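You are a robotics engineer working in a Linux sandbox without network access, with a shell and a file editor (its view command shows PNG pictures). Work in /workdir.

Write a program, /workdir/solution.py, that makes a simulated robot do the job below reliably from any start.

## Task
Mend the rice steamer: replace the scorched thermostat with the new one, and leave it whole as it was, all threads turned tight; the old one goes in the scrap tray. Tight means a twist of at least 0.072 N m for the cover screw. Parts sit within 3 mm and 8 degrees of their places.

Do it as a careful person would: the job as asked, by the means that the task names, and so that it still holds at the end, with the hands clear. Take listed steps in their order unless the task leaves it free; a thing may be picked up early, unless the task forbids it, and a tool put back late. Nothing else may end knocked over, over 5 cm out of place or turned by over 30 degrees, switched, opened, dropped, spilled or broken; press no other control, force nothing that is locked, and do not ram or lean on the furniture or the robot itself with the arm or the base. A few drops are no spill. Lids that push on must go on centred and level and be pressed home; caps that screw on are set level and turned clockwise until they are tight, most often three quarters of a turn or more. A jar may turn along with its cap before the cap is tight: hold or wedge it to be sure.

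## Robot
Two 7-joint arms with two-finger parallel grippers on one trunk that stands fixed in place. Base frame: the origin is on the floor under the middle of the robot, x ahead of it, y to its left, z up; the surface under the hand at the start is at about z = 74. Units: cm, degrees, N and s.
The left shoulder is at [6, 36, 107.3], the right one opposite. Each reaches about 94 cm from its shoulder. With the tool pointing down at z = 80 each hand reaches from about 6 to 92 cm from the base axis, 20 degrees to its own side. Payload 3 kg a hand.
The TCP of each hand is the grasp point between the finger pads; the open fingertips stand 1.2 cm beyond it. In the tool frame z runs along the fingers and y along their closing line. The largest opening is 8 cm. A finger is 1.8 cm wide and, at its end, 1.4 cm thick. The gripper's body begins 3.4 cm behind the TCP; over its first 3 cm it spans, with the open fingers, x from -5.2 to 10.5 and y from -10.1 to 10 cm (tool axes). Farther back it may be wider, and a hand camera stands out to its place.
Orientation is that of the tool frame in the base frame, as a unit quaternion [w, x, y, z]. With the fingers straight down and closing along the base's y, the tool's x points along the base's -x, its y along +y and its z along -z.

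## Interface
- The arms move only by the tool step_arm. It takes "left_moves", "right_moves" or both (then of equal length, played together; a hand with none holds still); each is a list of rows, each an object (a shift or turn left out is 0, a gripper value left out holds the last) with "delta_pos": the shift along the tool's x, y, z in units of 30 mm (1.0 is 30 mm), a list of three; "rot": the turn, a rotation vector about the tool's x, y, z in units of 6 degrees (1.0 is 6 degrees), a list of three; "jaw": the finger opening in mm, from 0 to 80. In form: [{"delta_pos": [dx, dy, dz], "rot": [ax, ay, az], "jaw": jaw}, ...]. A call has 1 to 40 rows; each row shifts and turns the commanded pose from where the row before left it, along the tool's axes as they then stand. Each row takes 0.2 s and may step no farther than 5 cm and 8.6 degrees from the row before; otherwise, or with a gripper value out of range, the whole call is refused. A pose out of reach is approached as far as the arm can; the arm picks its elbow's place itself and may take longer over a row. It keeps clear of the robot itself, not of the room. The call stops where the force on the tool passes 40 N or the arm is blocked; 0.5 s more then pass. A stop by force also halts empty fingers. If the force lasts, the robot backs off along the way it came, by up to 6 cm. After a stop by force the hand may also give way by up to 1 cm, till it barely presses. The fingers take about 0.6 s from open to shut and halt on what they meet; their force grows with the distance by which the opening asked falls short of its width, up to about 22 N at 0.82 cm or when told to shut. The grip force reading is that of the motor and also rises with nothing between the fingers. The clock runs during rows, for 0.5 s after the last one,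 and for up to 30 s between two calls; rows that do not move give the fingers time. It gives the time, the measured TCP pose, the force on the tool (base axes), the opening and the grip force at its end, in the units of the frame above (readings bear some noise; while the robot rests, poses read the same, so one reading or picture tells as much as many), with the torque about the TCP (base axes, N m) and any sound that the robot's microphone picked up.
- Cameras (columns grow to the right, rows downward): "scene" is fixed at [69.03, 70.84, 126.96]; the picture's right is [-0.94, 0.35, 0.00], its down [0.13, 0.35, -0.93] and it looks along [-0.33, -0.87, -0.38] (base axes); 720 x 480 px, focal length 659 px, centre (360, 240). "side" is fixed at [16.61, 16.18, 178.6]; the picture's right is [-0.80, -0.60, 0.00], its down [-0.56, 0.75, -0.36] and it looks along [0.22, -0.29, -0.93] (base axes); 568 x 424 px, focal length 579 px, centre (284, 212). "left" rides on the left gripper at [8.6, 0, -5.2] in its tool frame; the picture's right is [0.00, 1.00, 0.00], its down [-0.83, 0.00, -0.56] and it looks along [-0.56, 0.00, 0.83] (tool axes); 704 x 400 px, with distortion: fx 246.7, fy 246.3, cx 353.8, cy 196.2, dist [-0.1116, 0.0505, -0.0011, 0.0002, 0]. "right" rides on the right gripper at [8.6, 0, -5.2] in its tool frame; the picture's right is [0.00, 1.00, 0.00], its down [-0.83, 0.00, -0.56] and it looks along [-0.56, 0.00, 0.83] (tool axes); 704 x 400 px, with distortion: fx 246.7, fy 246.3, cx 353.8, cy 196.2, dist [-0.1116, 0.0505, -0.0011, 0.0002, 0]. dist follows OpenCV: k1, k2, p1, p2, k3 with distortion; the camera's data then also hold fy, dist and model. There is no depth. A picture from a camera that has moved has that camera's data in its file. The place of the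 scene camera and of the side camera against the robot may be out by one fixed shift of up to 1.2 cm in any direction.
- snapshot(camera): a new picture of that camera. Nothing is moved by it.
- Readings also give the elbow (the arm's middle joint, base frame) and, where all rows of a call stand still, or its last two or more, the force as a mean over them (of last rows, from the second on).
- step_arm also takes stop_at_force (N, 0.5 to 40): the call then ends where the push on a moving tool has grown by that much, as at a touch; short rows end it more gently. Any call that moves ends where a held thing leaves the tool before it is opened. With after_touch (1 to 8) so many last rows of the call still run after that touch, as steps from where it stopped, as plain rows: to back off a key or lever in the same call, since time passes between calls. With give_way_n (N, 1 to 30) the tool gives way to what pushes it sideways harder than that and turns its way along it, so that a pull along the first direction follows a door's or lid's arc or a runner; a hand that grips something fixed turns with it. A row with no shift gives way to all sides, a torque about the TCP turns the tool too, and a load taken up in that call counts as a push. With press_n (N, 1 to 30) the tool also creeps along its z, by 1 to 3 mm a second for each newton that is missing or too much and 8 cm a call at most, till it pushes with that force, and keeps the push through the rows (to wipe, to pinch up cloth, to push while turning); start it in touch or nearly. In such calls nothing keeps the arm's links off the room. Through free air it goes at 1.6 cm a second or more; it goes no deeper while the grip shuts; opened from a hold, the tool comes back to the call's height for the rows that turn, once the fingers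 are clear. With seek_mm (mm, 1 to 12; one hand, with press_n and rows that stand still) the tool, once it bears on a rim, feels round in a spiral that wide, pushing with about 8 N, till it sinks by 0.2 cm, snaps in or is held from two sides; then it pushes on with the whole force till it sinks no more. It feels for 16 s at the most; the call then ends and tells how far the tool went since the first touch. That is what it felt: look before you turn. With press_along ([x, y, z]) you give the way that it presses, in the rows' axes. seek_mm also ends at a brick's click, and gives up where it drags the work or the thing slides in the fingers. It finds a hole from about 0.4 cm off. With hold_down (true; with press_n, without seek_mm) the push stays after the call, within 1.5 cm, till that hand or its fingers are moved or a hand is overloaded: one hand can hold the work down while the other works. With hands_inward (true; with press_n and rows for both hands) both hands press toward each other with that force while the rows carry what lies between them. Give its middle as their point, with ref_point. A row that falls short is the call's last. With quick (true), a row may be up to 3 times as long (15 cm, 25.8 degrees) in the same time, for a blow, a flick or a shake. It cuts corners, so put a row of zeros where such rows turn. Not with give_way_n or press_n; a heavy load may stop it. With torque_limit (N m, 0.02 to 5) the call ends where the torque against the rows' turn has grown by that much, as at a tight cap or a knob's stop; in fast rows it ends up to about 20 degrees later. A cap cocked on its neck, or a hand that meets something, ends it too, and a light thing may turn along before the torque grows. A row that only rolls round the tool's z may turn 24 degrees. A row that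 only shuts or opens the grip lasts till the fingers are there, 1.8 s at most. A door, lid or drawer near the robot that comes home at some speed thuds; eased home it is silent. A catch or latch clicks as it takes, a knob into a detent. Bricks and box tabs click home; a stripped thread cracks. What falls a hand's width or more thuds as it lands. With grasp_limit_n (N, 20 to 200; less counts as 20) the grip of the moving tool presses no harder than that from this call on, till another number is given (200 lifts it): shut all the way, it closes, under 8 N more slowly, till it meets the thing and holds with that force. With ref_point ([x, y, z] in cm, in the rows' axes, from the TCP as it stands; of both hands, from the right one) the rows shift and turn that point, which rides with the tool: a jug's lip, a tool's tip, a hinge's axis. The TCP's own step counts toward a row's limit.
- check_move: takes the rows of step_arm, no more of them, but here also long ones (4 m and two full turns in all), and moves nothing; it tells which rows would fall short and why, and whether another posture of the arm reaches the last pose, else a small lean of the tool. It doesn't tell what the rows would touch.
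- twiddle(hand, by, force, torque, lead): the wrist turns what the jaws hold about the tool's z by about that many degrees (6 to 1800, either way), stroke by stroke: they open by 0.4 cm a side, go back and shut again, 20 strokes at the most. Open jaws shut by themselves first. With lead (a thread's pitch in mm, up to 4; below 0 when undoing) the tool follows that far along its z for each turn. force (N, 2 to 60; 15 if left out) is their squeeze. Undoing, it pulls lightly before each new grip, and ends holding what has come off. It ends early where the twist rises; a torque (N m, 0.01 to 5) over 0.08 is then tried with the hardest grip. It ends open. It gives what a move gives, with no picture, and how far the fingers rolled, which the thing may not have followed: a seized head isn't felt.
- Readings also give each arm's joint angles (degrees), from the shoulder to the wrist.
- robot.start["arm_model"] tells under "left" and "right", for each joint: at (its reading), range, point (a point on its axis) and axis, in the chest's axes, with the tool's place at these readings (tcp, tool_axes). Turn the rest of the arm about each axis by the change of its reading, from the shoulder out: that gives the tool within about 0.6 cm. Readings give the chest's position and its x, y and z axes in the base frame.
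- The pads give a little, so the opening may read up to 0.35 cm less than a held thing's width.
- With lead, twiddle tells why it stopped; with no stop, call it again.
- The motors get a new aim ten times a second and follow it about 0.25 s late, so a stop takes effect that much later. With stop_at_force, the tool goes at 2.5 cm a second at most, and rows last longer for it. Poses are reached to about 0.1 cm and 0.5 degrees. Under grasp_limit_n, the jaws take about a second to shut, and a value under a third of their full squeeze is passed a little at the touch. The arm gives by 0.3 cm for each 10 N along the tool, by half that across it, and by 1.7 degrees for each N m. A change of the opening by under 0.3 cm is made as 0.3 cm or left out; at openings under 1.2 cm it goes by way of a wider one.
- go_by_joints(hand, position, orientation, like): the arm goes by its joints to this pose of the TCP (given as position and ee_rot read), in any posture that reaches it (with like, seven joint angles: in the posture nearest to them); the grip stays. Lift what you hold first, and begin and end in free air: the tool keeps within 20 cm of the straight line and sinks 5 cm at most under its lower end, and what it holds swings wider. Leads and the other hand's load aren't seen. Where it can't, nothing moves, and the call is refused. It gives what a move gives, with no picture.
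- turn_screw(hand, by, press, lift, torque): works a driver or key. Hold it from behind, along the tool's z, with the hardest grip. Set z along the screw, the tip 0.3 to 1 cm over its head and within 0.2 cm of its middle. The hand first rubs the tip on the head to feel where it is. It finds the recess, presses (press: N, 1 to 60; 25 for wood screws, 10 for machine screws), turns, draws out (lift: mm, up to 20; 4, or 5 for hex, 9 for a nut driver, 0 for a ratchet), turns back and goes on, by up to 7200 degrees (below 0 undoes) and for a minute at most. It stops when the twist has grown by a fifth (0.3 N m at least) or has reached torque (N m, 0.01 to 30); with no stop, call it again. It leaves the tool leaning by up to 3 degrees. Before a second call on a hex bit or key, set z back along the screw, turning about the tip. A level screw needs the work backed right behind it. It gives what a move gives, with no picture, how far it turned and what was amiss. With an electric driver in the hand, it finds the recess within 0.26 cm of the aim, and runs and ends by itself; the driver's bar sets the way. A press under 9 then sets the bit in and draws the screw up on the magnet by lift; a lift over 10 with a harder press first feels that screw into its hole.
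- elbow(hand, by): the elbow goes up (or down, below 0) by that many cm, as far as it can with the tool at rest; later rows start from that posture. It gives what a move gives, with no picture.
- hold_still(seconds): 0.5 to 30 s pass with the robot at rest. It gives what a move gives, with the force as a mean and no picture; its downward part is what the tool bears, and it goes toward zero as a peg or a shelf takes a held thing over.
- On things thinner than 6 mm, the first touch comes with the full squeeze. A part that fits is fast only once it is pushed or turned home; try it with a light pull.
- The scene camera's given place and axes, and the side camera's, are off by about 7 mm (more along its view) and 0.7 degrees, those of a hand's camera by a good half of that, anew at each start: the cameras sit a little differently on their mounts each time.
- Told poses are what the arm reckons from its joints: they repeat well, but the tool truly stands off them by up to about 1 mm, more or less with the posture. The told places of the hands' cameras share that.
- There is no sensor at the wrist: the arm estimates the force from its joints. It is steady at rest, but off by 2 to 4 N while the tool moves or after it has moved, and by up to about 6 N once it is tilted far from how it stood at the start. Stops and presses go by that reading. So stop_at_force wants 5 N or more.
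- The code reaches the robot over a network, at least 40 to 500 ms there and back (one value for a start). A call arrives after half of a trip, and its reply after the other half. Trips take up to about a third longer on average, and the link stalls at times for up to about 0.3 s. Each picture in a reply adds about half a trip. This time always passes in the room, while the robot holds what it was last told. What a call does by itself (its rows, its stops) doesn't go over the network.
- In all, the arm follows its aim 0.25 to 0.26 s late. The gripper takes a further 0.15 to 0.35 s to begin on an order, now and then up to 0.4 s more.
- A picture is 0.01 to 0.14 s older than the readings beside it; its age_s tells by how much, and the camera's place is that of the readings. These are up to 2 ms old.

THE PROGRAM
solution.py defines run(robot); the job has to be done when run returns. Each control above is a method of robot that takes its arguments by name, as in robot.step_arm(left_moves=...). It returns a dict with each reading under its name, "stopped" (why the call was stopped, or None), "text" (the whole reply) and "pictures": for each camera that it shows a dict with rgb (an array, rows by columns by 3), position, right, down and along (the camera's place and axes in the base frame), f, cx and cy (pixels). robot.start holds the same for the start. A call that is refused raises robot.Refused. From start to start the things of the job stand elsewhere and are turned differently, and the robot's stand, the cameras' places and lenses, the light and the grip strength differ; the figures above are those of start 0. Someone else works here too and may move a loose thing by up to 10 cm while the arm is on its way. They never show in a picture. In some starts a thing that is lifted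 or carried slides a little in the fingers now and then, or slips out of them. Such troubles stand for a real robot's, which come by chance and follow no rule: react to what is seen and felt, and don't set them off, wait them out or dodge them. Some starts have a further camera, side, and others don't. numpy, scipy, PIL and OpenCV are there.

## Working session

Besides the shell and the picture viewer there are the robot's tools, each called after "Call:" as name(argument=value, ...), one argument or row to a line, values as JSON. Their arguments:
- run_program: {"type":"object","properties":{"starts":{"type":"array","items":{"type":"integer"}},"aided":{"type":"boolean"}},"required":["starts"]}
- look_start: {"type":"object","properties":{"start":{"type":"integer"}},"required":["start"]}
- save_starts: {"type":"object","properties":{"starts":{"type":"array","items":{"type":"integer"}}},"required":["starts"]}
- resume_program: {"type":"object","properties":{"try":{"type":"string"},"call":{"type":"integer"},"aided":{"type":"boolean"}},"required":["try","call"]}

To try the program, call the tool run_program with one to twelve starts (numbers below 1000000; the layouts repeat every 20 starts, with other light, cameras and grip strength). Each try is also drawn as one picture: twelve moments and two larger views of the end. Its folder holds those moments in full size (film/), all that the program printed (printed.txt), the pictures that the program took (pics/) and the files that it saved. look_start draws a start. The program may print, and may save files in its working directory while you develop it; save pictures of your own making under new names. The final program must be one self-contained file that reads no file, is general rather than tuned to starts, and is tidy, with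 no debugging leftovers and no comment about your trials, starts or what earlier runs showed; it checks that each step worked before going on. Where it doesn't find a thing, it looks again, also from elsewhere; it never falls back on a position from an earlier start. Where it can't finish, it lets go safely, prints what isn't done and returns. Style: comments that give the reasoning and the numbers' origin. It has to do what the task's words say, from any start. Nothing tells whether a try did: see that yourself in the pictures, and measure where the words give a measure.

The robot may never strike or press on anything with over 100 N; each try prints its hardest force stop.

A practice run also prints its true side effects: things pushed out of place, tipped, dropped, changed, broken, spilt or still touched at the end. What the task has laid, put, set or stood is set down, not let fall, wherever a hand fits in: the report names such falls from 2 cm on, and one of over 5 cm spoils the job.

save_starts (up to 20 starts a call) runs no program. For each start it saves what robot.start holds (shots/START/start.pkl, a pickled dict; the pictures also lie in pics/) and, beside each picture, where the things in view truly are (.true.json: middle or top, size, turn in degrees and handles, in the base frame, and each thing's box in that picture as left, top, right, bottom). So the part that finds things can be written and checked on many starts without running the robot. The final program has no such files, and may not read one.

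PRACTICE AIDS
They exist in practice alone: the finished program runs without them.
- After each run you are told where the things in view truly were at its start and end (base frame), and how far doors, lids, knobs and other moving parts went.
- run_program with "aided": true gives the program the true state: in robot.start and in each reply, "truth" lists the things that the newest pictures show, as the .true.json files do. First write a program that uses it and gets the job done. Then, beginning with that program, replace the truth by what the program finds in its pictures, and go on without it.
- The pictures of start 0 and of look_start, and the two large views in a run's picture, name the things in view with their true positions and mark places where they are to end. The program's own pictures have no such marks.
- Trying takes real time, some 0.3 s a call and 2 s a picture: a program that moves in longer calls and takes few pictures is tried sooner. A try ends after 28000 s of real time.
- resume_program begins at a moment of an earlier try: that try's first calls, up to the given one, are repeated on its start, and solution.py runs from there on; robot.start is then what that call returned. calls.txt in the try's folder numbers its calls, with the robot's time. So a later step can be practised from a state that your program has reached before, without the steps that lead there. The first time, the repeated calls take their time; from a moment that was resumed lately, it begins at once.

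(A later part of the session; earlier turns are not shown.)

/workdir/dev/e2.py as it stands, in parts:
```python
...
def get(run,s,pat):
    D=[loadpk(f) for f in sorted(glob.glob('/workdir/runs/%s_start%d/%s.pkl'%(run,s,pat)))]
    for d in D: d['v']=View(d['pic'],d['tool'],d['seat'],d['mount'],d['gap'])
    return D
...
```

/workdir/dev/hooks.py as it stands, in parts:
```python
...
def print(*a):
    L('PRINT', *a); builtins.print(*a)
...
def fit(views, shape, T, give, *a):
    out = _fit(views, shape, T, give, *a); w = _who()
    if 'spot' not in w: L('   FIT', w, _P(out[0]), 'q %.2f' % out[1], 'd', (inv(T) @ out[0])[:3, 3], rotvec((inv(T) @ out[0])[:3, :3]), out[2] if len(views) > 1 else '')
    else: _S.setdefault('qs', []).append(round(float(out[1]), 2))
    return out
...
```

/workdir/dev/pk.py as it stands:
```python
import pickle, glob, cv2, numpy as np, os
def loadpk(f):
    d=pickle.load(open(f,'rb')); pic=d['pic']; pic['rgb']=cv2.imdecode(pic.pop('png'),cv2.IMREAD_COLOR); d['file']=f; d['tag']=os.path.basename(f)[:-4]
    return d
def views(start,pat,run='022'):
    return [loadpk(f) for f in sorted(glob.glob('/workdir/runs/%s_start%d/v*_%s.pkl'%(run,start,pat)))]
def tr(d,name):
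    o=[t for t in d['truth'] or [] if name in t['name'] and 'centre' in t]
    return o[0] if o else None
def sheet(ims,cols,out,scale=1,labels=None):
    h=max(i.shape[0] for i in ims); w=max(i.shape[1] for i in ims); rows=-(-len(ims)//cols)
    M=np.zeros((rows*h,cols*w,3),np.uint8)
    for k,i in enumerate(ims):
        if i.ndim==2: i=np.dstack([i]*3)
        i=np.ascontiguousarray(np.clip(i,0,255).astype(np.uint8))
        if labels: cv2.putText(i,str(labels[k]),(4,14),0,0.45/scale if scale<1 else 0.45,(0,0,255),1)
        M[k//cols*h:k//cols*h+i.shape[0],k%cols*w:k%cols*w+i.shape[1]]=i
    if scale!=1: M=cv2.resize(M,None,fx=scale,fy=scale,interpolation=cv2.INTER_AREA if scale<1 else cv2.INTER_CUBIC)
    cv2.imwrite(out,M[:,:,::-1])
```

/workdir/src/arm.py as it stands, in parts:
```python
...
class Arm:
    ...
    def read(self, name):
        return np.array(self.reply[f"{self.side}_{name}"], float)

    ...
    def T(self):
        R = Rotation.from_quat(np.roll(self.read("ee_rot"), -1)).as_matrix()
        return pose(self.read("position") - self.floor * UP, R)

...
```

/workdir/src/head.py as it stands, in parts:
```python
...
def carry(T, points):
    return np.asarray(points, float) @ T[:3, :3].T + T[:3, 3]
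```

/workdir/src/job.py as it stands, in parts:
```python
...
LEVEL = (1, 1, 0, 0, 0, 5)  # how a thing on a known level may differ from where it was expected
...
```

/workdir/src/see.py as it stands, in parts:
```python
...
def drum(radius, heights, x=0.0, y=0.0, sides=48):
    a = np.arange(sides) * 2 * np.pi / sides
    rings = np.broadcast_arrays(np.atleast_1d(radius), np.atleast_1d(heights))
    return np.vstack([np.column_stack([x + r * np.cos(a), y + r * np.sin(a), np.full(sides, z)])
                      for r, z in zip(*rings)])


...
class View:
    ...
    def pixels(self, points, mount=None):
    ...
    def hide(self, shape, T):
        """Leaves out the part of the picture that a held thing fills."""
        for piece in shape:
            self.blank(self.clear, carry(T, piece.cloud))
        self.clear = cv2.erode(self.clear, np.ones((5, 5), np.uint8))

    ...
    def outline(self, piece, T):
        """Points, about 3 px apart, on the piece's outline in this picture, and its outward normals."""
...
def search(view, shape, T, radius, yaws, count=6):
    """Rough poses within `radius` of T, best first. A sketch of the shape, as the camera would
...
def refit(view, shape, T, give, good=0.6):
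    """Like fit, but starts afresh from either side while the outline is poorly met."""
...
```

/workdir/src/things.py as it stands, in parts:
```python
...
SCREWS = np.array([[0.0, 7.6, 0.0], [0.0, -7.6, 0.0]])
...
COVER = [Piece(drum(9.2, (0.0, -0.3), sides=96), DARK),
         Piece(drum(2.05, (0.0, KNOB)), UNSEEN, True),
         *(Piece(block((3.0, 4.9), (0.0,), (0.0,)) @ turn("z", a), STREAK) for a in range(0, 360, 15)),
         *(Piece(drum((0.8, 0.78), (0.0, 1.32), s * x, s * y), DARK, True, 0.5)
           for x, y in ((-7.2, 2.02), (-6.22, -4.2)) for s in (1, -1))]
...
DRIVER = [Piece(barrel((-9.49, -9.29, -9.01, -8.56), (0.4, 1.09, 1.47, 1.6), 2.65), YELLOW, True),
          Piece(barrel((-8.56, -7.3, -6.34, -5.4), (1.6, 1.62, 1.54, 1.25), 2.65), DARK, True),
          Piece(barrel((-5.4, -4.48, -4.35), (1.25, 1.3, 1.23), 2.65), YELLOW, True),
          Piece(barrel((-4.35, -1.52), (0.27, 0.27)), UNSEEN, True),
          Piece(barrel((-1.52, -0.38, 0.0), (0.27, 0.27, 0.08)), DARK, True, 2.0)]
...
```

View /workdir/runs/026_start5/film.png

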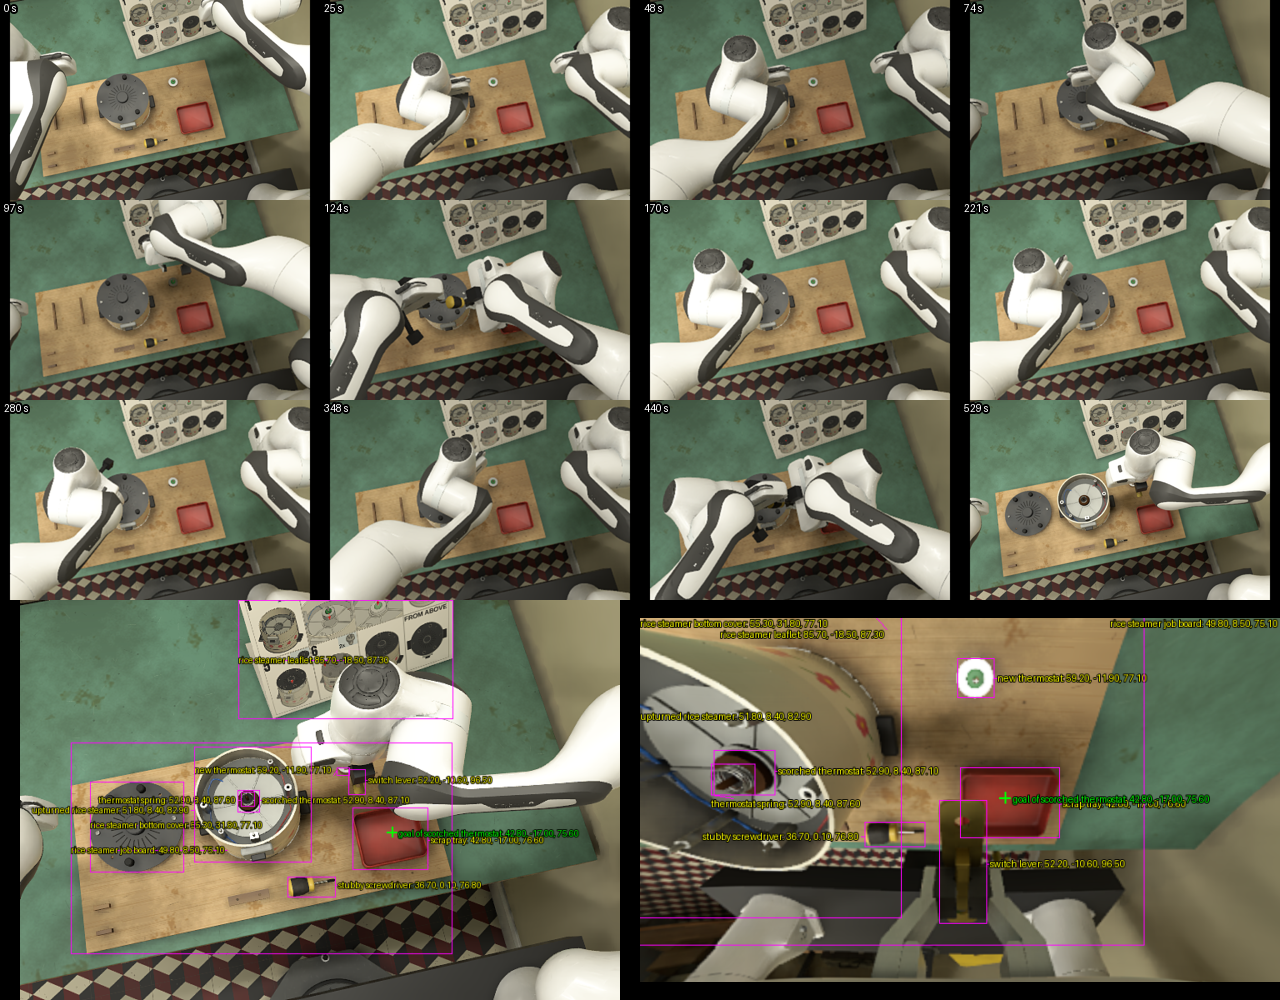

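```bash
cd /workdir && cat > /tmp/a.py <<'EOF'
exec(open('/workdir/dev/e2.py').read())
def show(d,lab,ims,labs):
    v=d['v']; T,q,_=fit([v],DRIVER,v.tool@d['hold'],(0,.1,.1,0,1,1),5.0); v.hide(DRIVER,T); C,q2=refit(v,COVER,d['things']['cover'],LEVEL)
    P=carry(C,SCREWS); P=P[np.argmin(norm(P-T[:3,3],axis=1))]
    sc=8; c=v.pixels(P+[0,0,.3]); im=cv2.getRectSubPix(cv2.resize(d['pic']['rgb'],None,fx=sc,fy=sc,interpolation=cv2.INTER_CUBIC),(50*sc,50*sc),tuple(((c+.5)*sc-.5).round()))
    im=(255*(im/255.)**0.6).astype(np.uint8); o=((c+.5)*sc-.5).round()-25*sc+.5
    def dot(X,col):
        for u in v.pixels(X).reshape(-1,2): cv2.circle(im,tuple(((u+.5)*sc-.5-o).round().astype(int).tolist()),1,col,-1)
    dot(P+drum(.45,0.0,sides=24),(0,255,255)); dot(P+[0,0,.3],(255,0,0)); dot(carry(T,v.outline(DRIVER[-1],T)[0]),(255,255,0)); dot(T[:3,3],(255,0,255))
    ims.append(im); labs.append(lab)
ims=[];labs=[]
for s in (10,7,2):
    D=get('026' if s!=2 else '025',s,'v*_aim')
    for k in (0,4,9,12): show(D[k],'%d %d'%(s,k),ims,labs)
sheet(ims,4,'/tmp/a.png',1,labs)
EOF
python3 /tmp/a.py; f() { grep -E "STEP|AIM|/stroke n|gauge_driver \[|PRINT" runs/026_start$1/log.txt | awk -v a=$2 -v b=$3 '$1>=a && $1<=b' | sed -e 's/screw //g; s/ t0//g; s/undo\///; s/tighten\///; s/begin_screw\///' | cut -c1-200; }; f 7 265 400;  f 7 1000 1140
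```

```text
  266 STEP undo [array([ 0. , -7.6,  0. ])] floors 75.25 75.22
  270    FIT gauge_driver [54.95 27.47 27.07] y179.7 l1.2 q 0.82 d [ 0.04 -0.03 -0.05] [ 0.9 -0.8  0. ] 
  277    FIT gauge_driver [55.06 27.52 19.53] y159.7 l89.6 q 0.80 d [0.   0.03 0.  ] [-0.   -0.02 -0.23] 
  286   AIM tip [-0.08  0.    7.49] [57.95  5.86 14.9 ] cover yaw -0.3
  292     l stroke n26 [57.93  5.9  22.53] y42.2 F [-3.6  2.3 11.1] Tz 0.09 gap 3.1 J7 73.9  [57.9, 21.1, 90.3] y-113.0 ; [57.9, 5.9, 89.9] y138.0 ; [58.2, 5.7, 95.1] y-46.0 t83  
  300   AIM tip [-0.09  0.01  7.49] [57.95  5.86 14.9 ] cover yaw -0.2
  306     l stroke n26 [58.02  5.88 22.56] y42.2 F [-2.5 -1.3  8.4] Tz -0.02 gap 3.1 J7 73.4  [57.9, 21.1, 90.3] y-113.0 ; [57.9, 5.9, 90.0] y-35.0 ; [58.2, 5.6, 95.1] y-49.0 t84  
  313   AIM tip [-0.07  0.    7.49] [57.98  5.83 14.9 ] cover yaw -0.1
  319     l stroke n26 [58.    5.84 22.59] y42.5 F [-1.2  1.1  6.2] Tz 0.05 gap 3.1 J7 74.1  [57.9, 21.1, 90.3] y-113.0 ; [57.9, 5.9, 90.0] y143.0 ; [58.2, 5.6, 95.1] y-43.0 t84  
  326   AIM tip [-0.07 -0.01  7.49] [57.99  5.84 14.9 ] cover yaw -0.2
  332     l stroke n26 [57.96  5.88 22.65] y42.3 F [-1.8 -0.4  7.5] Tz 0.05 gap 3.1 J7 73.4  [57.9, 21.1, 90.3] y-113.0 ; [57.9, 5.9, 90.1] y-36.0 ; [58.2, 5.6, 95.2] y-44.0 t83  
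  340   AIM tip [-0.08  0.01  7.49] [58.    5.84 14.9 ] cover yaw -0.1
  346     l stroke n26 [57.97  5.84 22.69] y42.5 F [-1.9  3.4 10. ] Tz 0.13 gap 3.1 J7 73.7  [57.9, 21.0, 90.3] y-113.0 ; [57.9, 5.9, 90.1] y143.0 ; [58.2, 5.6, 95.2] y-42.0 t83  
  353   AIM tip [-0.06  0.01  7.49] [58.02  5.84 14.9 ] cover yaw 0.0
  359     l stroke n26 [57.98  5.89 22.73] y42.2 F [-1.3  0.4  6.8] Tz 0.02 gap 3.1 J7 73.0  [57.9, 21.0, 90.3] y-113.0 ; [57.9, 5.9, 90.1] y-37.0 ; [58.2, 5.6, 95.3] y-44.0 t83  
  366   AIM tip [-0.07  0.01  7.49] [58.06  5.83 14.9 ] cover yaw -0.0
  372     l stroke n26 [58.07  5.9  22.75] y42.5 F [-2.8  2.8 11. ] Tz 0.04 gap 3.1 J7 73.0  [57.9, 21.0, 90.3] y-113.0 ; [57.9, 5.9, 90.2] y144.0 ; [58.3, 5.6, 95.3] y-48.0 t84  
  380   AIM tip [-0.06  0.    7.49] [58.04  5.83 14.9 ] cover yaw 0.0
  386     l stroke n26 [58.03  5.85 22.81] y43.0 F [-1.5  4.2  8.6] Tz 0.0 gap 3.1 J7 73.9  [57.9, 21.0, 90.3] y-113.0 ; [58.0, 5.8, 90.2] y-38.0 ; [58.3, 5.6, 95.3] y-42.0 t83  
  393   AIM tip [-0.02  0.03  7.49] [58.06  5.81 14.9 ] cover yaw 0.1
  399     l stroke n26 [58.04  5.82 22.84] y42.7 F [-1.   3.   5.5] Tz 0.02 gap 3.1 J7 73.8  [58.0, 21.0, 90.3] y-113.0 ; [58.0, 5.8, 90.3] y142.0 ; [58.3, 5.6, 95.4] y-42.0 t84  
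 1005     l stroke n26 [57.81 20.47 22.87] y174.2 F [-2.7 -1.3  8.2] Tz 0.1 gap 3.1 J7 -166.4  [57.7, 20.3, 90.3] y-86.0 ; [60.8, 5.4, 90.3] y44.0 ; [57.9, 20.7, 95.4] y107.0 t85  
 1013   AIM tip [-0.15  0.17  7.47] [57.84 20.25 14.9 ] cover yaw 11.6
 1018     l stroke n26 [57.92 20.4  22.78] y174.5 F [-2.2  1.3  6.4] Tz -0.01 gap 3.1 J7 -166.1  [57.7, 20.3, 90.2] y6.0 ; [60.8, 5.4, 90.3] y44.0 ; [58.0, 20.7, 95.4] y112.0 t84  
 1026   AIM tip [-0.2   0.16  7.47] [57.88 20.23 14.9 ] cover yaw 11.5
 1032     l stroke n26 [57.9  20.26 22.68] y174.2 F [-2.2 -3.6  6.7] Tz 0.07 gap 3.1 J7 -166.9  [57.7, 20.3, 90.2] y-168.0 ; [60.9, 5.4, 90.3] y44.0 ; [57.7, 20.6, 95.3] y133.0 t84  
 1038   AIM tip [-0.44  0.13  7.47] [57.88 20.24 14.9 ] cover yaw 11.5
 1044     l stroke n26 [57.91 19.95 22.26] y174.0 F [-0.5 -6.4  7.9] Tz 0.05 gap 3.1 J7 -167.6  [57.7, 20.3, 90.2] y171.0 ; [60.8, 5.4, 90.3] y44.0 ; [57.7, 20.2, 94.9] y141.0 t85  
 1051   AIM tip [-0.36  0.17  7.47] [57.89 20.24 14.9 ] cover yaw 11.5
 1060     l stroke n26 [57.87 20.12 22.24] y174.3 F [-0.2 -3.5  9. ] Tz 0.16 gap 3.1 J7 -166.8  [57.8, 20.3, 90.2] y-175.0 ; [60.8, 5.4, 90.3] y44.0 ; [57.7, 20.4, 94.9] y143.0 t85  
 1068   AIM tip [-0.28  0.18  7.47] [57.89 20.26 14.9 ] cover yaw 11.5
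 1074     l stroke n26 [57.92 20.11 22.24] y174.6 F [-0.3 -5.   9.8] Tz 0.08 gap 3.1 J7 -166.6  [57.8, 20.3, 90.2] y-87.0 ; [60.8, 5.4, 90.3] y44.0 ; [57.7, 20.4, 94.9] y144.0 t85  
 1081   AIM tip [-0.18  0.21  7.47] [57.88 20.25 14.9 ] cover yaw 11.5
 1090     l stroke n26 [57.89 20.28 22.21] y174.6 F [-1.5 -3.2  8.2] Tz 0.03 gap 3.1 J7 -166.9  [57.8, 20.3, 90.2] y-89.0 ; [60.8, 5.4, 90.3] y44.0 ; [57.6, 20.6, 94.9] y145.0 t85  
 1097   AIM tip [-0.18  0.19  7.47] [57.87 20.22 14.9 ] cover yaw 11.4
 1104     l stroke n26 [57.96 20.17 22.22] y174.5 F [-0.6 -3.   8.1] Tz 0.08 gap 3.1 J7 -166.4  [57.8, 20.3, 90.2] y-91.0 ; [60.8, 5.4, 90.3] y44.0 ; [57.7, 20.5, 94.9] y145.0 t85  
 1111   AIM tip [-0.21  0.22  7.47] [57.85 20.27 14.9 ] cover yaw 11.4
 1117     l stroke n26 [57.99 20.29 22.2 ] y174.5 F [ 1.5 -2.7  8.3] Tz 0.1 gap 3.1 J7 -166.6  [57.8, 20.3, 90.2] y-92.0 ; [60.8, 5.4, 90.3] y44.0 ; [57.7, 20.6, 94.9] y146.0 t85  
 1124   AIM tip [-0.21  0.15  7.47] [57.88 20.26 14.9 ] cover yaw 11.4
 1130     l stroke n26 [58.   20.19 22.2 ] y174.4 F [ 0.6 -3.9  9.6] Tz 0.08 gap 3.1 J7 -167.2  [57.8, 20.3, 90.2] y-94.0 ; [60.8, 5.4, 90.3] y44.0 ; [57.7, 20.5, 94.9] y148.0 t86  
 1136 PRINT Trying again: the screwdriver or the cover has shifted.
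 1139    FIT gauge_driver [54.87 27.44 27.01] y179.8 l8.8 q 0.78 d [ 0.06  0.   -0.11] [ 0.17 -8.84 -0.  ] 
```

View /tmp/a.png

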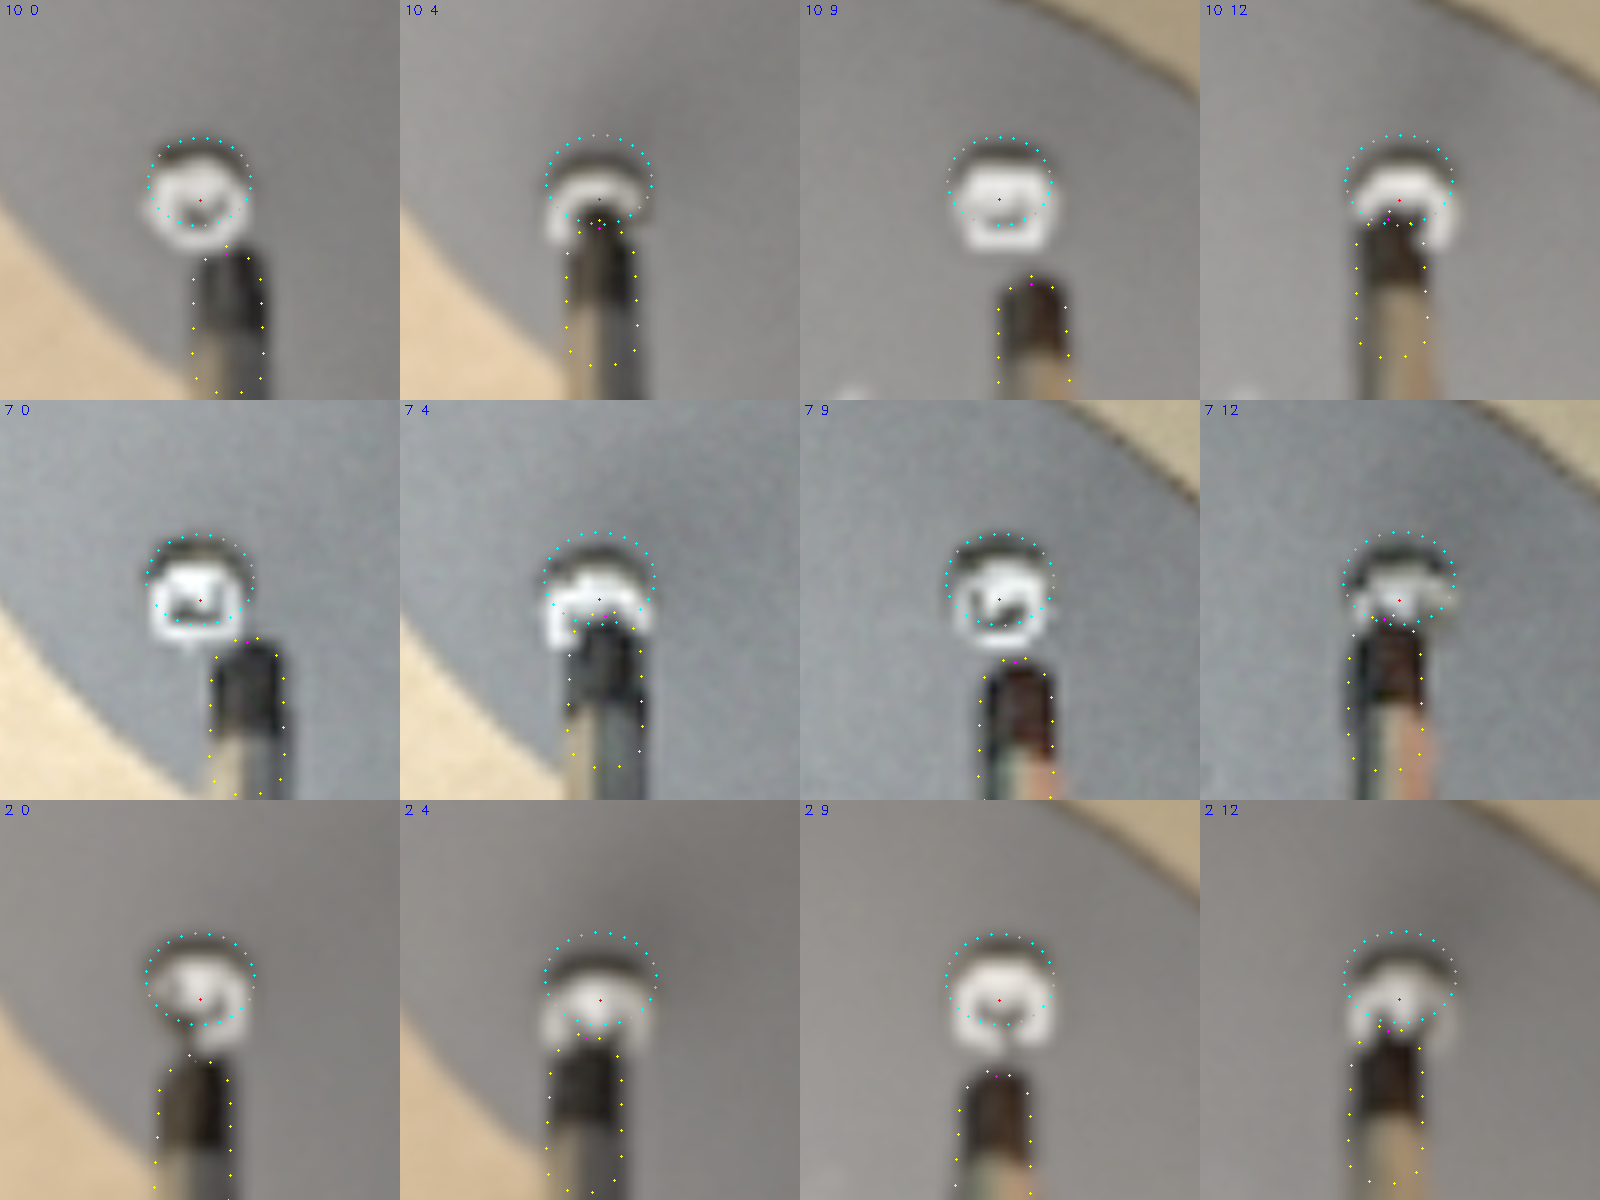

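```bash
cd /workdir && for d in runs/00*_start0 runs/01*_start0 runs/02[01]_start0; do n=$(grep -c turn_screw $d/calls.txt); [ "$n" != 0 ] && { echo "== $d $n"; grep -i -E "turned|amiss|recess|screw" $d/printed.txt | cut -c1-330 | head -7; }; done
```

```text
== runs/013_start0 7
   t 102.6 [46.62, 16.34, 97.31] F [-0.7, 0.1, 0.7] T [-0.13, 0.08, 0.06] open 3.51 grip 21.3 J7 -126.0 | turned: 0.0 ; stopped: the bit has found no recess
   t 170.9 [46.57, 16.31, 97.29] F [0.5, -0.5, 0.3] T [0.1, 0.18, -0.06] open 3.51 grip 21.4 J7 -59.2 | turned: 0.0 ; stopped: the bit has found no recess
   t 237.5 [46.93, 15.93, 97.29] F [1.0, -1.4, 0.3] T [0.22, 0.26, -0.02] open 3.47 grip 21.6 J7 -38.0 | turned: 0.0 ; stopped: the bit has found no recess
   t 303.4 [46.53, 16.44, 97.39] F [0.0, -0.7, 0.2] T [-0.02, 0.15, 0.07] open 3.43 grip 19.8 J7 -45.3 | turned: 0.0 ; stopped: the bit has found no recess
   t 369.7 [46.57, 16.59, 97.28] F [0.6, -0.3, 0.9] T [-0.23, 0.36, -0.04] open 3.39 grip 19.0 J7 -65.4 | turned: 0.0 ; stopped: the bit has found no recess
   t 436.6 [46.61, 16.45, 97.27] F [-0.6, -0.7, 1.5] T [0.11, 0.03, 0.06] open 3.39 grip 19.2 J7 -51.3 | turned: 0.0 ; stopped: the bit has found no recess
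   t 502.7 [46.63, 16.62, 96.83] F [0.7, -1.4, 0.0] T [0.14, 0.34, -0.23] open 3.39 grip 18.8 J7 -69.1 | turned: 0.0 ; stopped: the bit has found no recess
== runs/018_start0 1
   t 97.6 [47.87, 16.06, 97.92] F [-1.1, 0.8, 0.4] T [0.14, 0.07, -0.05] open 3.12 grip 22.4 J7 0.6 | turned: -719.0
turned t98 [47.87, 16.06, 97.92] [-1.1, 0.8, 0.4] o 3.12 22.4 [('cover scr', [47.8, 16.1, 90.1], -99.0, 0), ('cover scr', [47.8, 0.9, 89.9], -90.0, 0), ('stubby sc', [47.7, 15.7, 95.3], -111.0, 83), ('upturned ', [46.8, 8.5, 82.9], -90.0, 0)] 
```

```bash
cd /workdir && cat > dev/turns.py <<'EOF'
import sys,glob,re,numpy as np
run=sys.argv[1]
for d in sorted(glob.glob('/workdir/runs/%s_start*'%run),key=lambda s:int(s.split('start')[1])):
    o=d.split('start')[1]; last={}; key=None
    for l in open(d+'/log.txt'):
        if 'STEP undo' in l or 'STEP tighten' in l: o+='\n   '+l.split()[2][0]+('1' if '-7.6' not in l else '2')+':'; i=0 if '-7.6' not in l else 1; sg=1 if 'undo' in l else -1
        if re.search(r'/stroke n|feels_tight n',l):
            S=re.findall(r'screw \[([-\d.]+), ([-\d.]+), ([-\d.]+)\] y([-\d.]+) t(\d+)',l); S=sorted([list(map(float,s)) for s in S if float(s[2])<92],key=lambda s:-s[1])
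            if len(S)<2: o+=' ?'; continue
            if '/stroke n' in l: o+=' %d%s'%((sg*(S[i][3]-last.get(i,-90))+20)%360-20,'!' if 'STOP' in l else '')
            last={0:S[0][3],1:S[1][3]}
    print(o.replace('\n   ',' |'))
EOF
python3 dev/turns.py 026; python3 dev/turns.py 025
```

```text
1 |u1: 234 271 271 271 270 269 272 270 273 |u2: ? ? ? ? ? ? ? ? ? |t1: 247 267 269 269 270 269 269 172! |t2: ? 91 268 ? 178 ? 179 232!
3 |u1: 233 270 270 270 270 270 271 269 275 |u2: 219 271 184 268 269 268 270 186 267 |t1: 242 268 269 270 270 271 270 179! |t2: 241 208 265 39! 236 266 269 270 139!
4 |u1: 243 271 270 271 270 269 270 271 274 |u2: 228 271 185 269 269 269 270 269 269
5 |u1: 232 271 270 270 270 271 270 270 273 |u2: 216 272 270 270 270 270 271 270 275
6 |u1: 243 271 270 270 270 270 271 270 273 |u2: 228 273 269 270 269 270 270 182 272 |t1: 241 267 270 268 270 271 271 179! |t2: 236 270 269 270 270 270 270 159!
7 |u1: 244 187 264 270 270 270 270 183 182 |u2: 228 187 178 181 179 180 181 178 180 |u1: 182 -17! 6! |u2: 259 182 179 |t1: 142 268 174 21 -14 272 2 2 1 2 259 182 181 180 267 183 179 92! |t2: 234 209 267 269 -1! 269 270 269 159!
8 |u1: 244 271 270 270 270 270 270 270 274 |u2: 227 270 270 270 270 270 270 184 271 |t1: 244 267 268 270 269 270 269 172! |t2: 239 268 269 269 270 270 270 156!
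9 |u1: 246 272 270 271 270 269 269 270 273 |u2: 226 271 270 270 271 270 269 95 179 |t1: 239 269 270 185 265 185 268 268 80! |t2: 240 267 267 270 273 270 269 169!
10 |u1: 241 270 270 270 271 270 270 269 274 |u2: 107 206 92 91 176 95 89 37 140 175 246 95 91 23 61 23 224 234 269 271 268 |t1: 244 268 270 270 270 270 270 176! |t2: 238 267 269 270 270 270 270 167!
11 |u1: 228 271 273 270 269 270 271 271 276 |u2: ? ? ? ? ? ? ? ? ? |t1: 253 269 269 267 271 269 -3! 269 100! |t2: ? 27! 251 267 -3! ? 267! 270 270 50!
12 |u1: 232 271 270 270 270 270 270 270 273 |u2: 219 270 270 270 270 186 266 268 273 |t1: 238 180 269 270 272 270 270 236! |t2: 239 210 266 269 270 270 269 232!
13 |u1: 238 270 271 270 270 270 186 267 272 |u2: 224 270 270 272 269 269 185 268 270 |t1: 243 267 269 269 ? ? ? ? ? ? ? ? ? |t2: ? 106 267 270 ? 178 269 203!
2 |u1: 244 270 271 269 271 270 270 270 274 |u2: 226 183 269 271 270 181 268 268 184 |t1: 242 263 270 269 270 270 270 177! |t2: 237 267 270 270 269 270 270 183!
5 |u1: 235 271 270 270 271 271 270 273 271 |u2: 221 270 271 271 269
7
```

```bash
cd /workdir && ls && wc -l src/*.py && cat src/head.py && cat src/see.py
```

```text
build.sh
dev
pics
runs
shots
solution.py
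src
start0
  158 src/arm.py
   82 src/head.py
  508 src/job.py
  226 src/see.py
   94 src/things.py
 1068 total
"""Mends the rice steamer: swaps its scorched thermostat for the new one.

The steamer stands upside down on a wooden board. Under its screwed cover lie, from the top, a
switch lever, a spring and the thermostat. Everything is located with the two hand cameras, and
heights are confirmed by touch.

Poses are 4 x 4 matrices in the base frame (cm, degrees), but z counts from the top of the board.
"""
from collections import namedtuple

import cv2
import numpy as np
from numpy.linalg import inv, norm
from scipy.spatial.transform import Rotation


class Trouble(Exception):
    """The job cannot go on."""


class Mishap(Trouble):
    """A step went wrong in a way that starting it again may cure."""


# ---------------------------------------------------------------- geometry
UP = np.array([0.0, 0.0, 1.0])
DOWN = np.diag([-1.0, 1.0, -1.0])  # fingers straight down, closing along y


def turn(axis, degrees):
    return Rotation.from_euler(axis, degrees, degrees=True).as_matrix()


def rotvec(R):
    return Rotation.from_matrix(R).as_rotvec(degrees=True)


def rotmat(v):
    return Rotation.from_rotvec(v, degrees=True).as_matrix()


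def wrap(degrees):
    return (degrees + 180.0) % 360.0 - 180.0


def heading(v):
    return np.degrees(np.arctan2(v[1], v[0]))


def at(p, z):
    return np.array([p[0], p[1], z])


def down(yaw):
    return turn("z", yaw) @ DOWN


def pose(p=(0, 0, 0), R=np.eye(3)):
    return np.vstack([np.column_stack([R, p]), [0, 0, 0, 1]])


def nudge(d):
    return pose(d[:3], rotmat(d[3:]))


def raised(T, height):
    return pose(height * UP) @ T


def spins(T, step):
    """T turned about its own z in steps, all the way round."""
    return [T @ pose(R=turn("z", yaw)) for yaw in range(0, 360, step)]


def near(A, B, distance, angle):
    return norm(A[:3, 3] - B[:3, 3]) < distance and norm(rotvec(A[:3, :3].T @ B[:3, :3])) < angle


def carry(T, points):
    return np.asarray(points, float) @ T[:3, :3].T + T[:3, 3]


# ---------------------------------------------------------------- seeing
# A thing's shape is a list of convex pieces. Each piece is a cloud of points and a tint: the way in
# which its colour differs from what surrounds it. A pose is found by pulling the pieces'
# outlines onto edges of that tint. Tints are ratios of colours, so light and cast drop out.
DARK = np.array([-1.0, -1.0, -1.0]) / 3
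YELLOW = np.array([0.0, 1.5, -1.5])
GREEN = np.array([-1.0, 1.0, 0.0])
LEAF = np.array([-1.0, 0.5, -0.5])  # green against grey, whether lit or in shade
STREAK = np.zeros(3)  # a thin line, dark in some lights and glinting in others
UNSEEN = None  # a piece that only hides others

Piece = namedtuple("Piece", "cloud tint hides weight", defaults=(False, 1.0))


def drum(radius, heights, x=0.0, y=0.0, sides=48):
    a = np.arange(sides) * 2 * np.pi / sides
    rings = np.broadcast_arrays(np.atleast_1d(radius), np.atleast_1d(heights))
    return np.vstack([np.column_stack([x + r * np.cos(a), y + r * np.sin(a), np.full(sides, z)])
                      for r, z in zip(*rings)])


def block(xs, ys, zs):
    return np.array([[x, y, z] for x in xs for y in ys for z in zs], float)


def moved(shape, T):
    return [piece._replace(cloud=carry(T, piece.cloud)) for piece in shape]


class View:
    """A hand camera's picture. `seat` is the camera's told pose in the tool frame, and `mount`
    the shift and turn from there to its true one."""

    def __init__(self, picture, tool, seat, mount, gap):
        self.rgb = cv2.GaussianBlur(picture["rgb"].astype(np.float32), (0, 0), 0.7)
        self.tool, self.seat, self.mount = tool, seat, mount
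        self.focal = np.array([picture["f"], picture.get("fy", picture["f"])])
        self.centre = np.array([picture["cx"], picture["cy"]])
        self.lens = picture.get("dist", np.zeros(5))
        self.clear = np.zeros(self.rgb.shape[:2], np.uint8)
        self.clear[3:-3, 3:-3] = 1
        for part in self.own_hand(gap):
            self.blank(self.clear, carry(tool, part))

    @staticmethod
    def own_hand(gap):
        """The gripper's body, fingertips and finger links, with a millimetre or two to spare."""
        yield block((-3.2, 3.2), np.linspace(-10, 10, 9), (-3.9,))
        for side in (-1, 1):
            yield block((-1.05, 1.05), side * (gap / 2 + np.array([-0.05, 1.55])), (1.3, -1.3))
            yield np.vstack([block((-1.05, 1.05), side * (gap / 2 + np.array([0.4, 1.6])), (-0.6,)),
                             block((-1.5, 1.5), side * (gap / 2 + np.array([0.3, 3.8])), (-4.2,))])

    def camera(self, mount=None):
        mount = self.mount if mount is None else mount
        return self.tool @ pose(self.seat[:3, 3] + mount[:3], rotmat(mount[3:]) @ self.seat[:3, :3])

    def flat(self, points, mount=None):
        """Where the points would lie in a picture without distortion, at unit focal length."""
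        local = carry(inv(self.camera(mount)), points)
        return local[..., :2] / np.maximum(local[..., 2:], 0.1)

    def pixels(self, points, mount=None):
        x, y = np.moveaxis(np.clip(self.flat(points, mount), -5, 5), -1, 0)
        k1, k2, p1, p2, k3 = self.lens
        r2 = x * x + y * y
        swell = 1 + r2 * (k1 + r2 * (k2 + r2 * k3))
        bent = [x * swell + 2 * p1 * x * y + p2 * (r2 + 2 * x * x),
                y * swell + 2 * p2 * x * y + p1 * (r2 + 2 * y * y)]
        return self.centre + self.focal * np.stack(bent, -1)

    def blank(self, mask, cloud):
        cv2.fillConvexPoly(mask, cv2.convexHull(np.round(self.pixels(cloud)).astype(np.int32)), 0)

    def hide(self, shape, T):
        """Leaves out the part of the picture that a held thing fills."""
        for piece in shape:
            self.blank(self.clear, carry(T, piece.cloud))
        self.clear = cv2.erode(self.clear, np.ones((5, 5), np.uint8))

    @staticmethod
    def sample(image, uv, mode=cv2.INTER_LINEAR):
        uv = np.clip(uv, -9, 9999).astype(np.float32)
        return cv2.remap(image, uv[..., 0], uv[..., 1], mode)

    def from_above(self, middle, half, cell):
        """The level square round `middle` as a map (rows along y): colours, and where it is in view."""
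        steps = np.arange(-half, half + cell / 2, cell)
        grid = middle + np.stack([*np.meshgrid(steps, steps), np.zeros((len(steps),) * 2)], -1)
        uv = self.pixels(grid)
        return grid, self.sample(self.rgb, uv), self.sample(self.clear, uv, cv2.INTER_NEAREST) > 0

    def outline(self, piece, T):
        """Points, about 3 px apart, on the piece's outline in this picture, and its outward normals."""
        cloud = carry(T, piece.cloud)
        flat = self.flat(cloud).astype(np.float32)
        ring = cv2.convexHull(flat, returnPoints=False)[:, 0]
        ring = np.append(ring, ring[0]) if len(ring) > 2 else ring
        run = np.append(0, np.cumsum(norm(np.diff(flat[ring], axis=0), axis=1))) * self.focal[0]
        count = int(np.clip(run[-1] / 3, 8, 300))
        marks = (np.arange(count) + 0.5) * run[-1] / count
        points, ahead = (np.column_stack([np.interp(marks + lead, run, c) for c in piece.cloud[ring].T])
                         for lead in (0, 0.2))
        along = self.pixels(carry(T, ahead)) - self.pixels(carry(T, points)) + 1e-9
        return points, along[:, ::-1] * [1, -1] / norm(along, axis=1, keepdims=True)

    def edges(self, shape, T, reach):
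        """For each outline point in view: the best edge within `reach` px along its normal."""
        eye = self.camera()[:3, 3]
        far = [norm(carry(T, piece.cloud.mean(0)) - eye) for piece in shape]
        rows = []
        for piece, own in zip(shape, far):
            if piece.tint is UNSEEN:
                continue
            points, normals = self.outline(piece, T)
            mask = self.clear.copy()
            for other, distance in zip(shape, far):
                if other.hides and distance < own:
                    self.blank(mask, carry(T, other.cloud))
            seen = self.sample(mask, self.pixels(carry(T, points))[None], cv2.INTER_NEAREST)[0] > 0
            rows.append(np.column_stack([points, normals, np.tile([*piece.tint, piece.weight], (len(points), 1))])[seen])
        points, normals, tints, weights = np.split(np.vstack(rows), [3, 5, 8], axis=1)
        if not len(points):
            return points, normals, normals, weights[:, 0], weights[:, 0]
        uv = self.pixels(carry(T, points))
        steps = np.arange(-np.ceil(reach) - 3, np.ceil(reach) + 3.1, 0.5)
        across = uv[:, None] + steps[:, None] * normals[:, None]
        profile = sum(self.sample(self.rgb, across + k * normals[:, None, ::-1] * [1, -1]) for k in (-1, 0, 1)) / 3
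        profile /= profile.mean(1, keepdims=True) + 10  # the 10 keeps grain in the dark from counting
        fall = np.einsum("nkc,nc->nk", profile[:, 4:-6] - profile[:, 6:-4], tints)
        ridge = np.abs((profile[:, :-10] + profile[:, 10:]) / 2 - profile[:, 5:-5]).mean(2)
        answer = np.where(tints.any(1, keepdims=True), fall, ridge)
        steps, inner = steps[6:-6], answer[:, 1:-1]
        peaks = np.where((inner >= answer[:, :-2]) & (inner >= answer[:, 2:]), np.maximum(inner, 0), 0)
        best = np.argmax(peaks * np.exp(-(steps / reach) ** 2), axis=1)
        index = np.arange(len(best))
        before, top, after = (answer[index, best + k] for k in range(3))
        offset = steps[best] + np.clip(0.25 * (after - before) / (2 * top - before - after + 1e-9), -0.25, 0.25)
        # Grain makes edges of 0.02 or so; from 0.08 on an edge counts in full.
        trust = np.clip((peaks[index, best] - 0.02) / 0.06, 0, 1)
        return points, normals, uv + offset[:, None] * normals, trust, weights[:, 0]


def fit(views, shape, T, give, reach=8.0, mount_give=np.zeros(6)):
    """Refines the pose T. `give` is how far it may be off along and about its own axes (cm, degrees).
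    Returns the pose, the share of the outline that lies on edges, and the camera mount."""
    give, mount = np.append(give, mount_give).astype(float), views[0].mount
    free = give > 0
    x = np.zeros(free.sum())

    def state(x):
        d = np.zeros(12)
        d[free] = x * give[free]
        return T @ nudge(d[:6]), mount + d[6:]

    def misses(x):
        now, seat = state(x)
        return np.concatenate([np.sum((view.pixels(carry(now, points), seat) - uv) * normals, axis=1)
                               for view, (points, normals, uv, _, _) in zip(views, found)])

    for span in np.geomspace(reach, 2.0, 6):
        found = [view.edges(shape, state(x)[0], span) for view in views]
        trust, weight = (np.concatenate([f[k] for f in found]) for k in (3, 4))
        if len(trust) < 12:
            return T, 0.0, mount
        for _ in range(3):
            miss = misses(x)
            slope = np.column_stack([(misses(x + 0.01 * e) - miss) / 0.01 for e in np.eye(len(x))])
            pull = slope.T * trust * weight / (1 + (3 * miss / span) ** 2)
            x = x - np.linalg.solve(pull @ slope + np.eye(len(x)), pull @ miss + x)
        for view in views:
            view.mount = state(x)[1]
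    now, mount = state(x)
    # What is hidden doesn't count against a pose, unless that is over half of the outline.
    whole = sum(len(view.outline(piece, now)[0]) * piece.weight
                for view in views for piece in shape if piece.tint is not UNSEEN)
    return now, np.sum(weight * trust * (np.abs(misses(x)) < 1.2)) / max(weight.sum(), whole / 2), mount


def search(view, shape, T, radius, yaws, count=6):
    """Rough poses within `radius` of T, best first. A sketch of the shape, as the camera would
    see it at each yaw, is laid over a map of the picture's local contrasts."""
    cloud = np.vstack([piece.cloud for piece in shape]) @ T[:3, :3].T
    size = norm(cloud[:, :2], axis=1).max() + 2.5
    cell, level = max(0.12, size / 50), np.median(cloud[:, 2])
    n, m = int(size / cell), int(radius / cell)
    middle = T[:3, 3] + level * UP
    grid, colours, seen = view.from_above(middle, (n + m) * cell, cell)

    logs, known = np.log(colours + 10), seen[..., None].astype(np.float32)
    logs -= 0.7 * logs.mean(2, keepdims=True)  # shade changes brightness far more than hue
    around = cv2.GaussianBlur(np.dstack([logs * known, known]), (0, 0), 0.9 / cell)
    field = (logs - around[..., :3] / (around[..., 3:] + 1e-6)) * known
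    sight = middle - view.camera()[:3, 3]
    scores = []
    for yaw in yaws:
        sketch = np.zeros((2 * n + 1, 2 * n + 1, 3), np.float32)
        for piece in shape:
            if piece.tint is not UNSEEN:
                points = piece.cloud @ (turn("z", yaw) @ T[:3, :3]).T - level * UP
                shadow = (points - points[:, 2:] * sight / sight[2])[:, :2] / cell + n
                hull = cv2.convexHull(np.round(8 * shadow).astype(np.int32))
                sketch += cv2.fillConvexPoly(np.zeros_like(sketch), hull, piece.tint.tolist(), shift=3)
        near = cv2.GaussianBlur(np.abs(sketch).sum(2), (0, 0), 0.5 / cell)
        clutter = cv2.matchTemplate((field ** 2).sum(2), near / near.sum(), cv2.TM_CCORR)
        scores.append(cv2.matchTemplate(field, sketch, cv2.TM_CCORR) / np.sqrt(clutter + 0.003))
    scores, away = np.array(scores), grid[n:-n, n:-n] - middle
    scores[:, norm(away, axis=2) > radius] = -np.inf
    poses = []
    for _ in range(count):
        k, i, j = np.unravel_index(np.argmax(scores), scores.shape)
        poses.append(pose(T[:3, 3] + away[i, j], turn("z", yaws[k]) @ T[:3, :3]))
        alike = np.abs(wrap(np.array(yaws) - yaws[k])) < 25
        scores[alike[:, None, None] & (norm(away - away[i, j], axis=2) < 1.5)] = -np.inf
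    return poses


def refit(view, shape, T, give, good=0.6):
    """Like fit, but starts afresh from either side while the outline is poorly met."""
    give = np.array(give, float)
    best = fit([view], shape, T, give)
    for d in [s * g for g in np.diag(give)[give > 0] for s in (0.7, -0.7)]:
        if best[1] >= good:
            break
        best = max(best, fit([view], shape, T @ nudge(d), give), key=lambda result: result[1])
    return best[:2]
```

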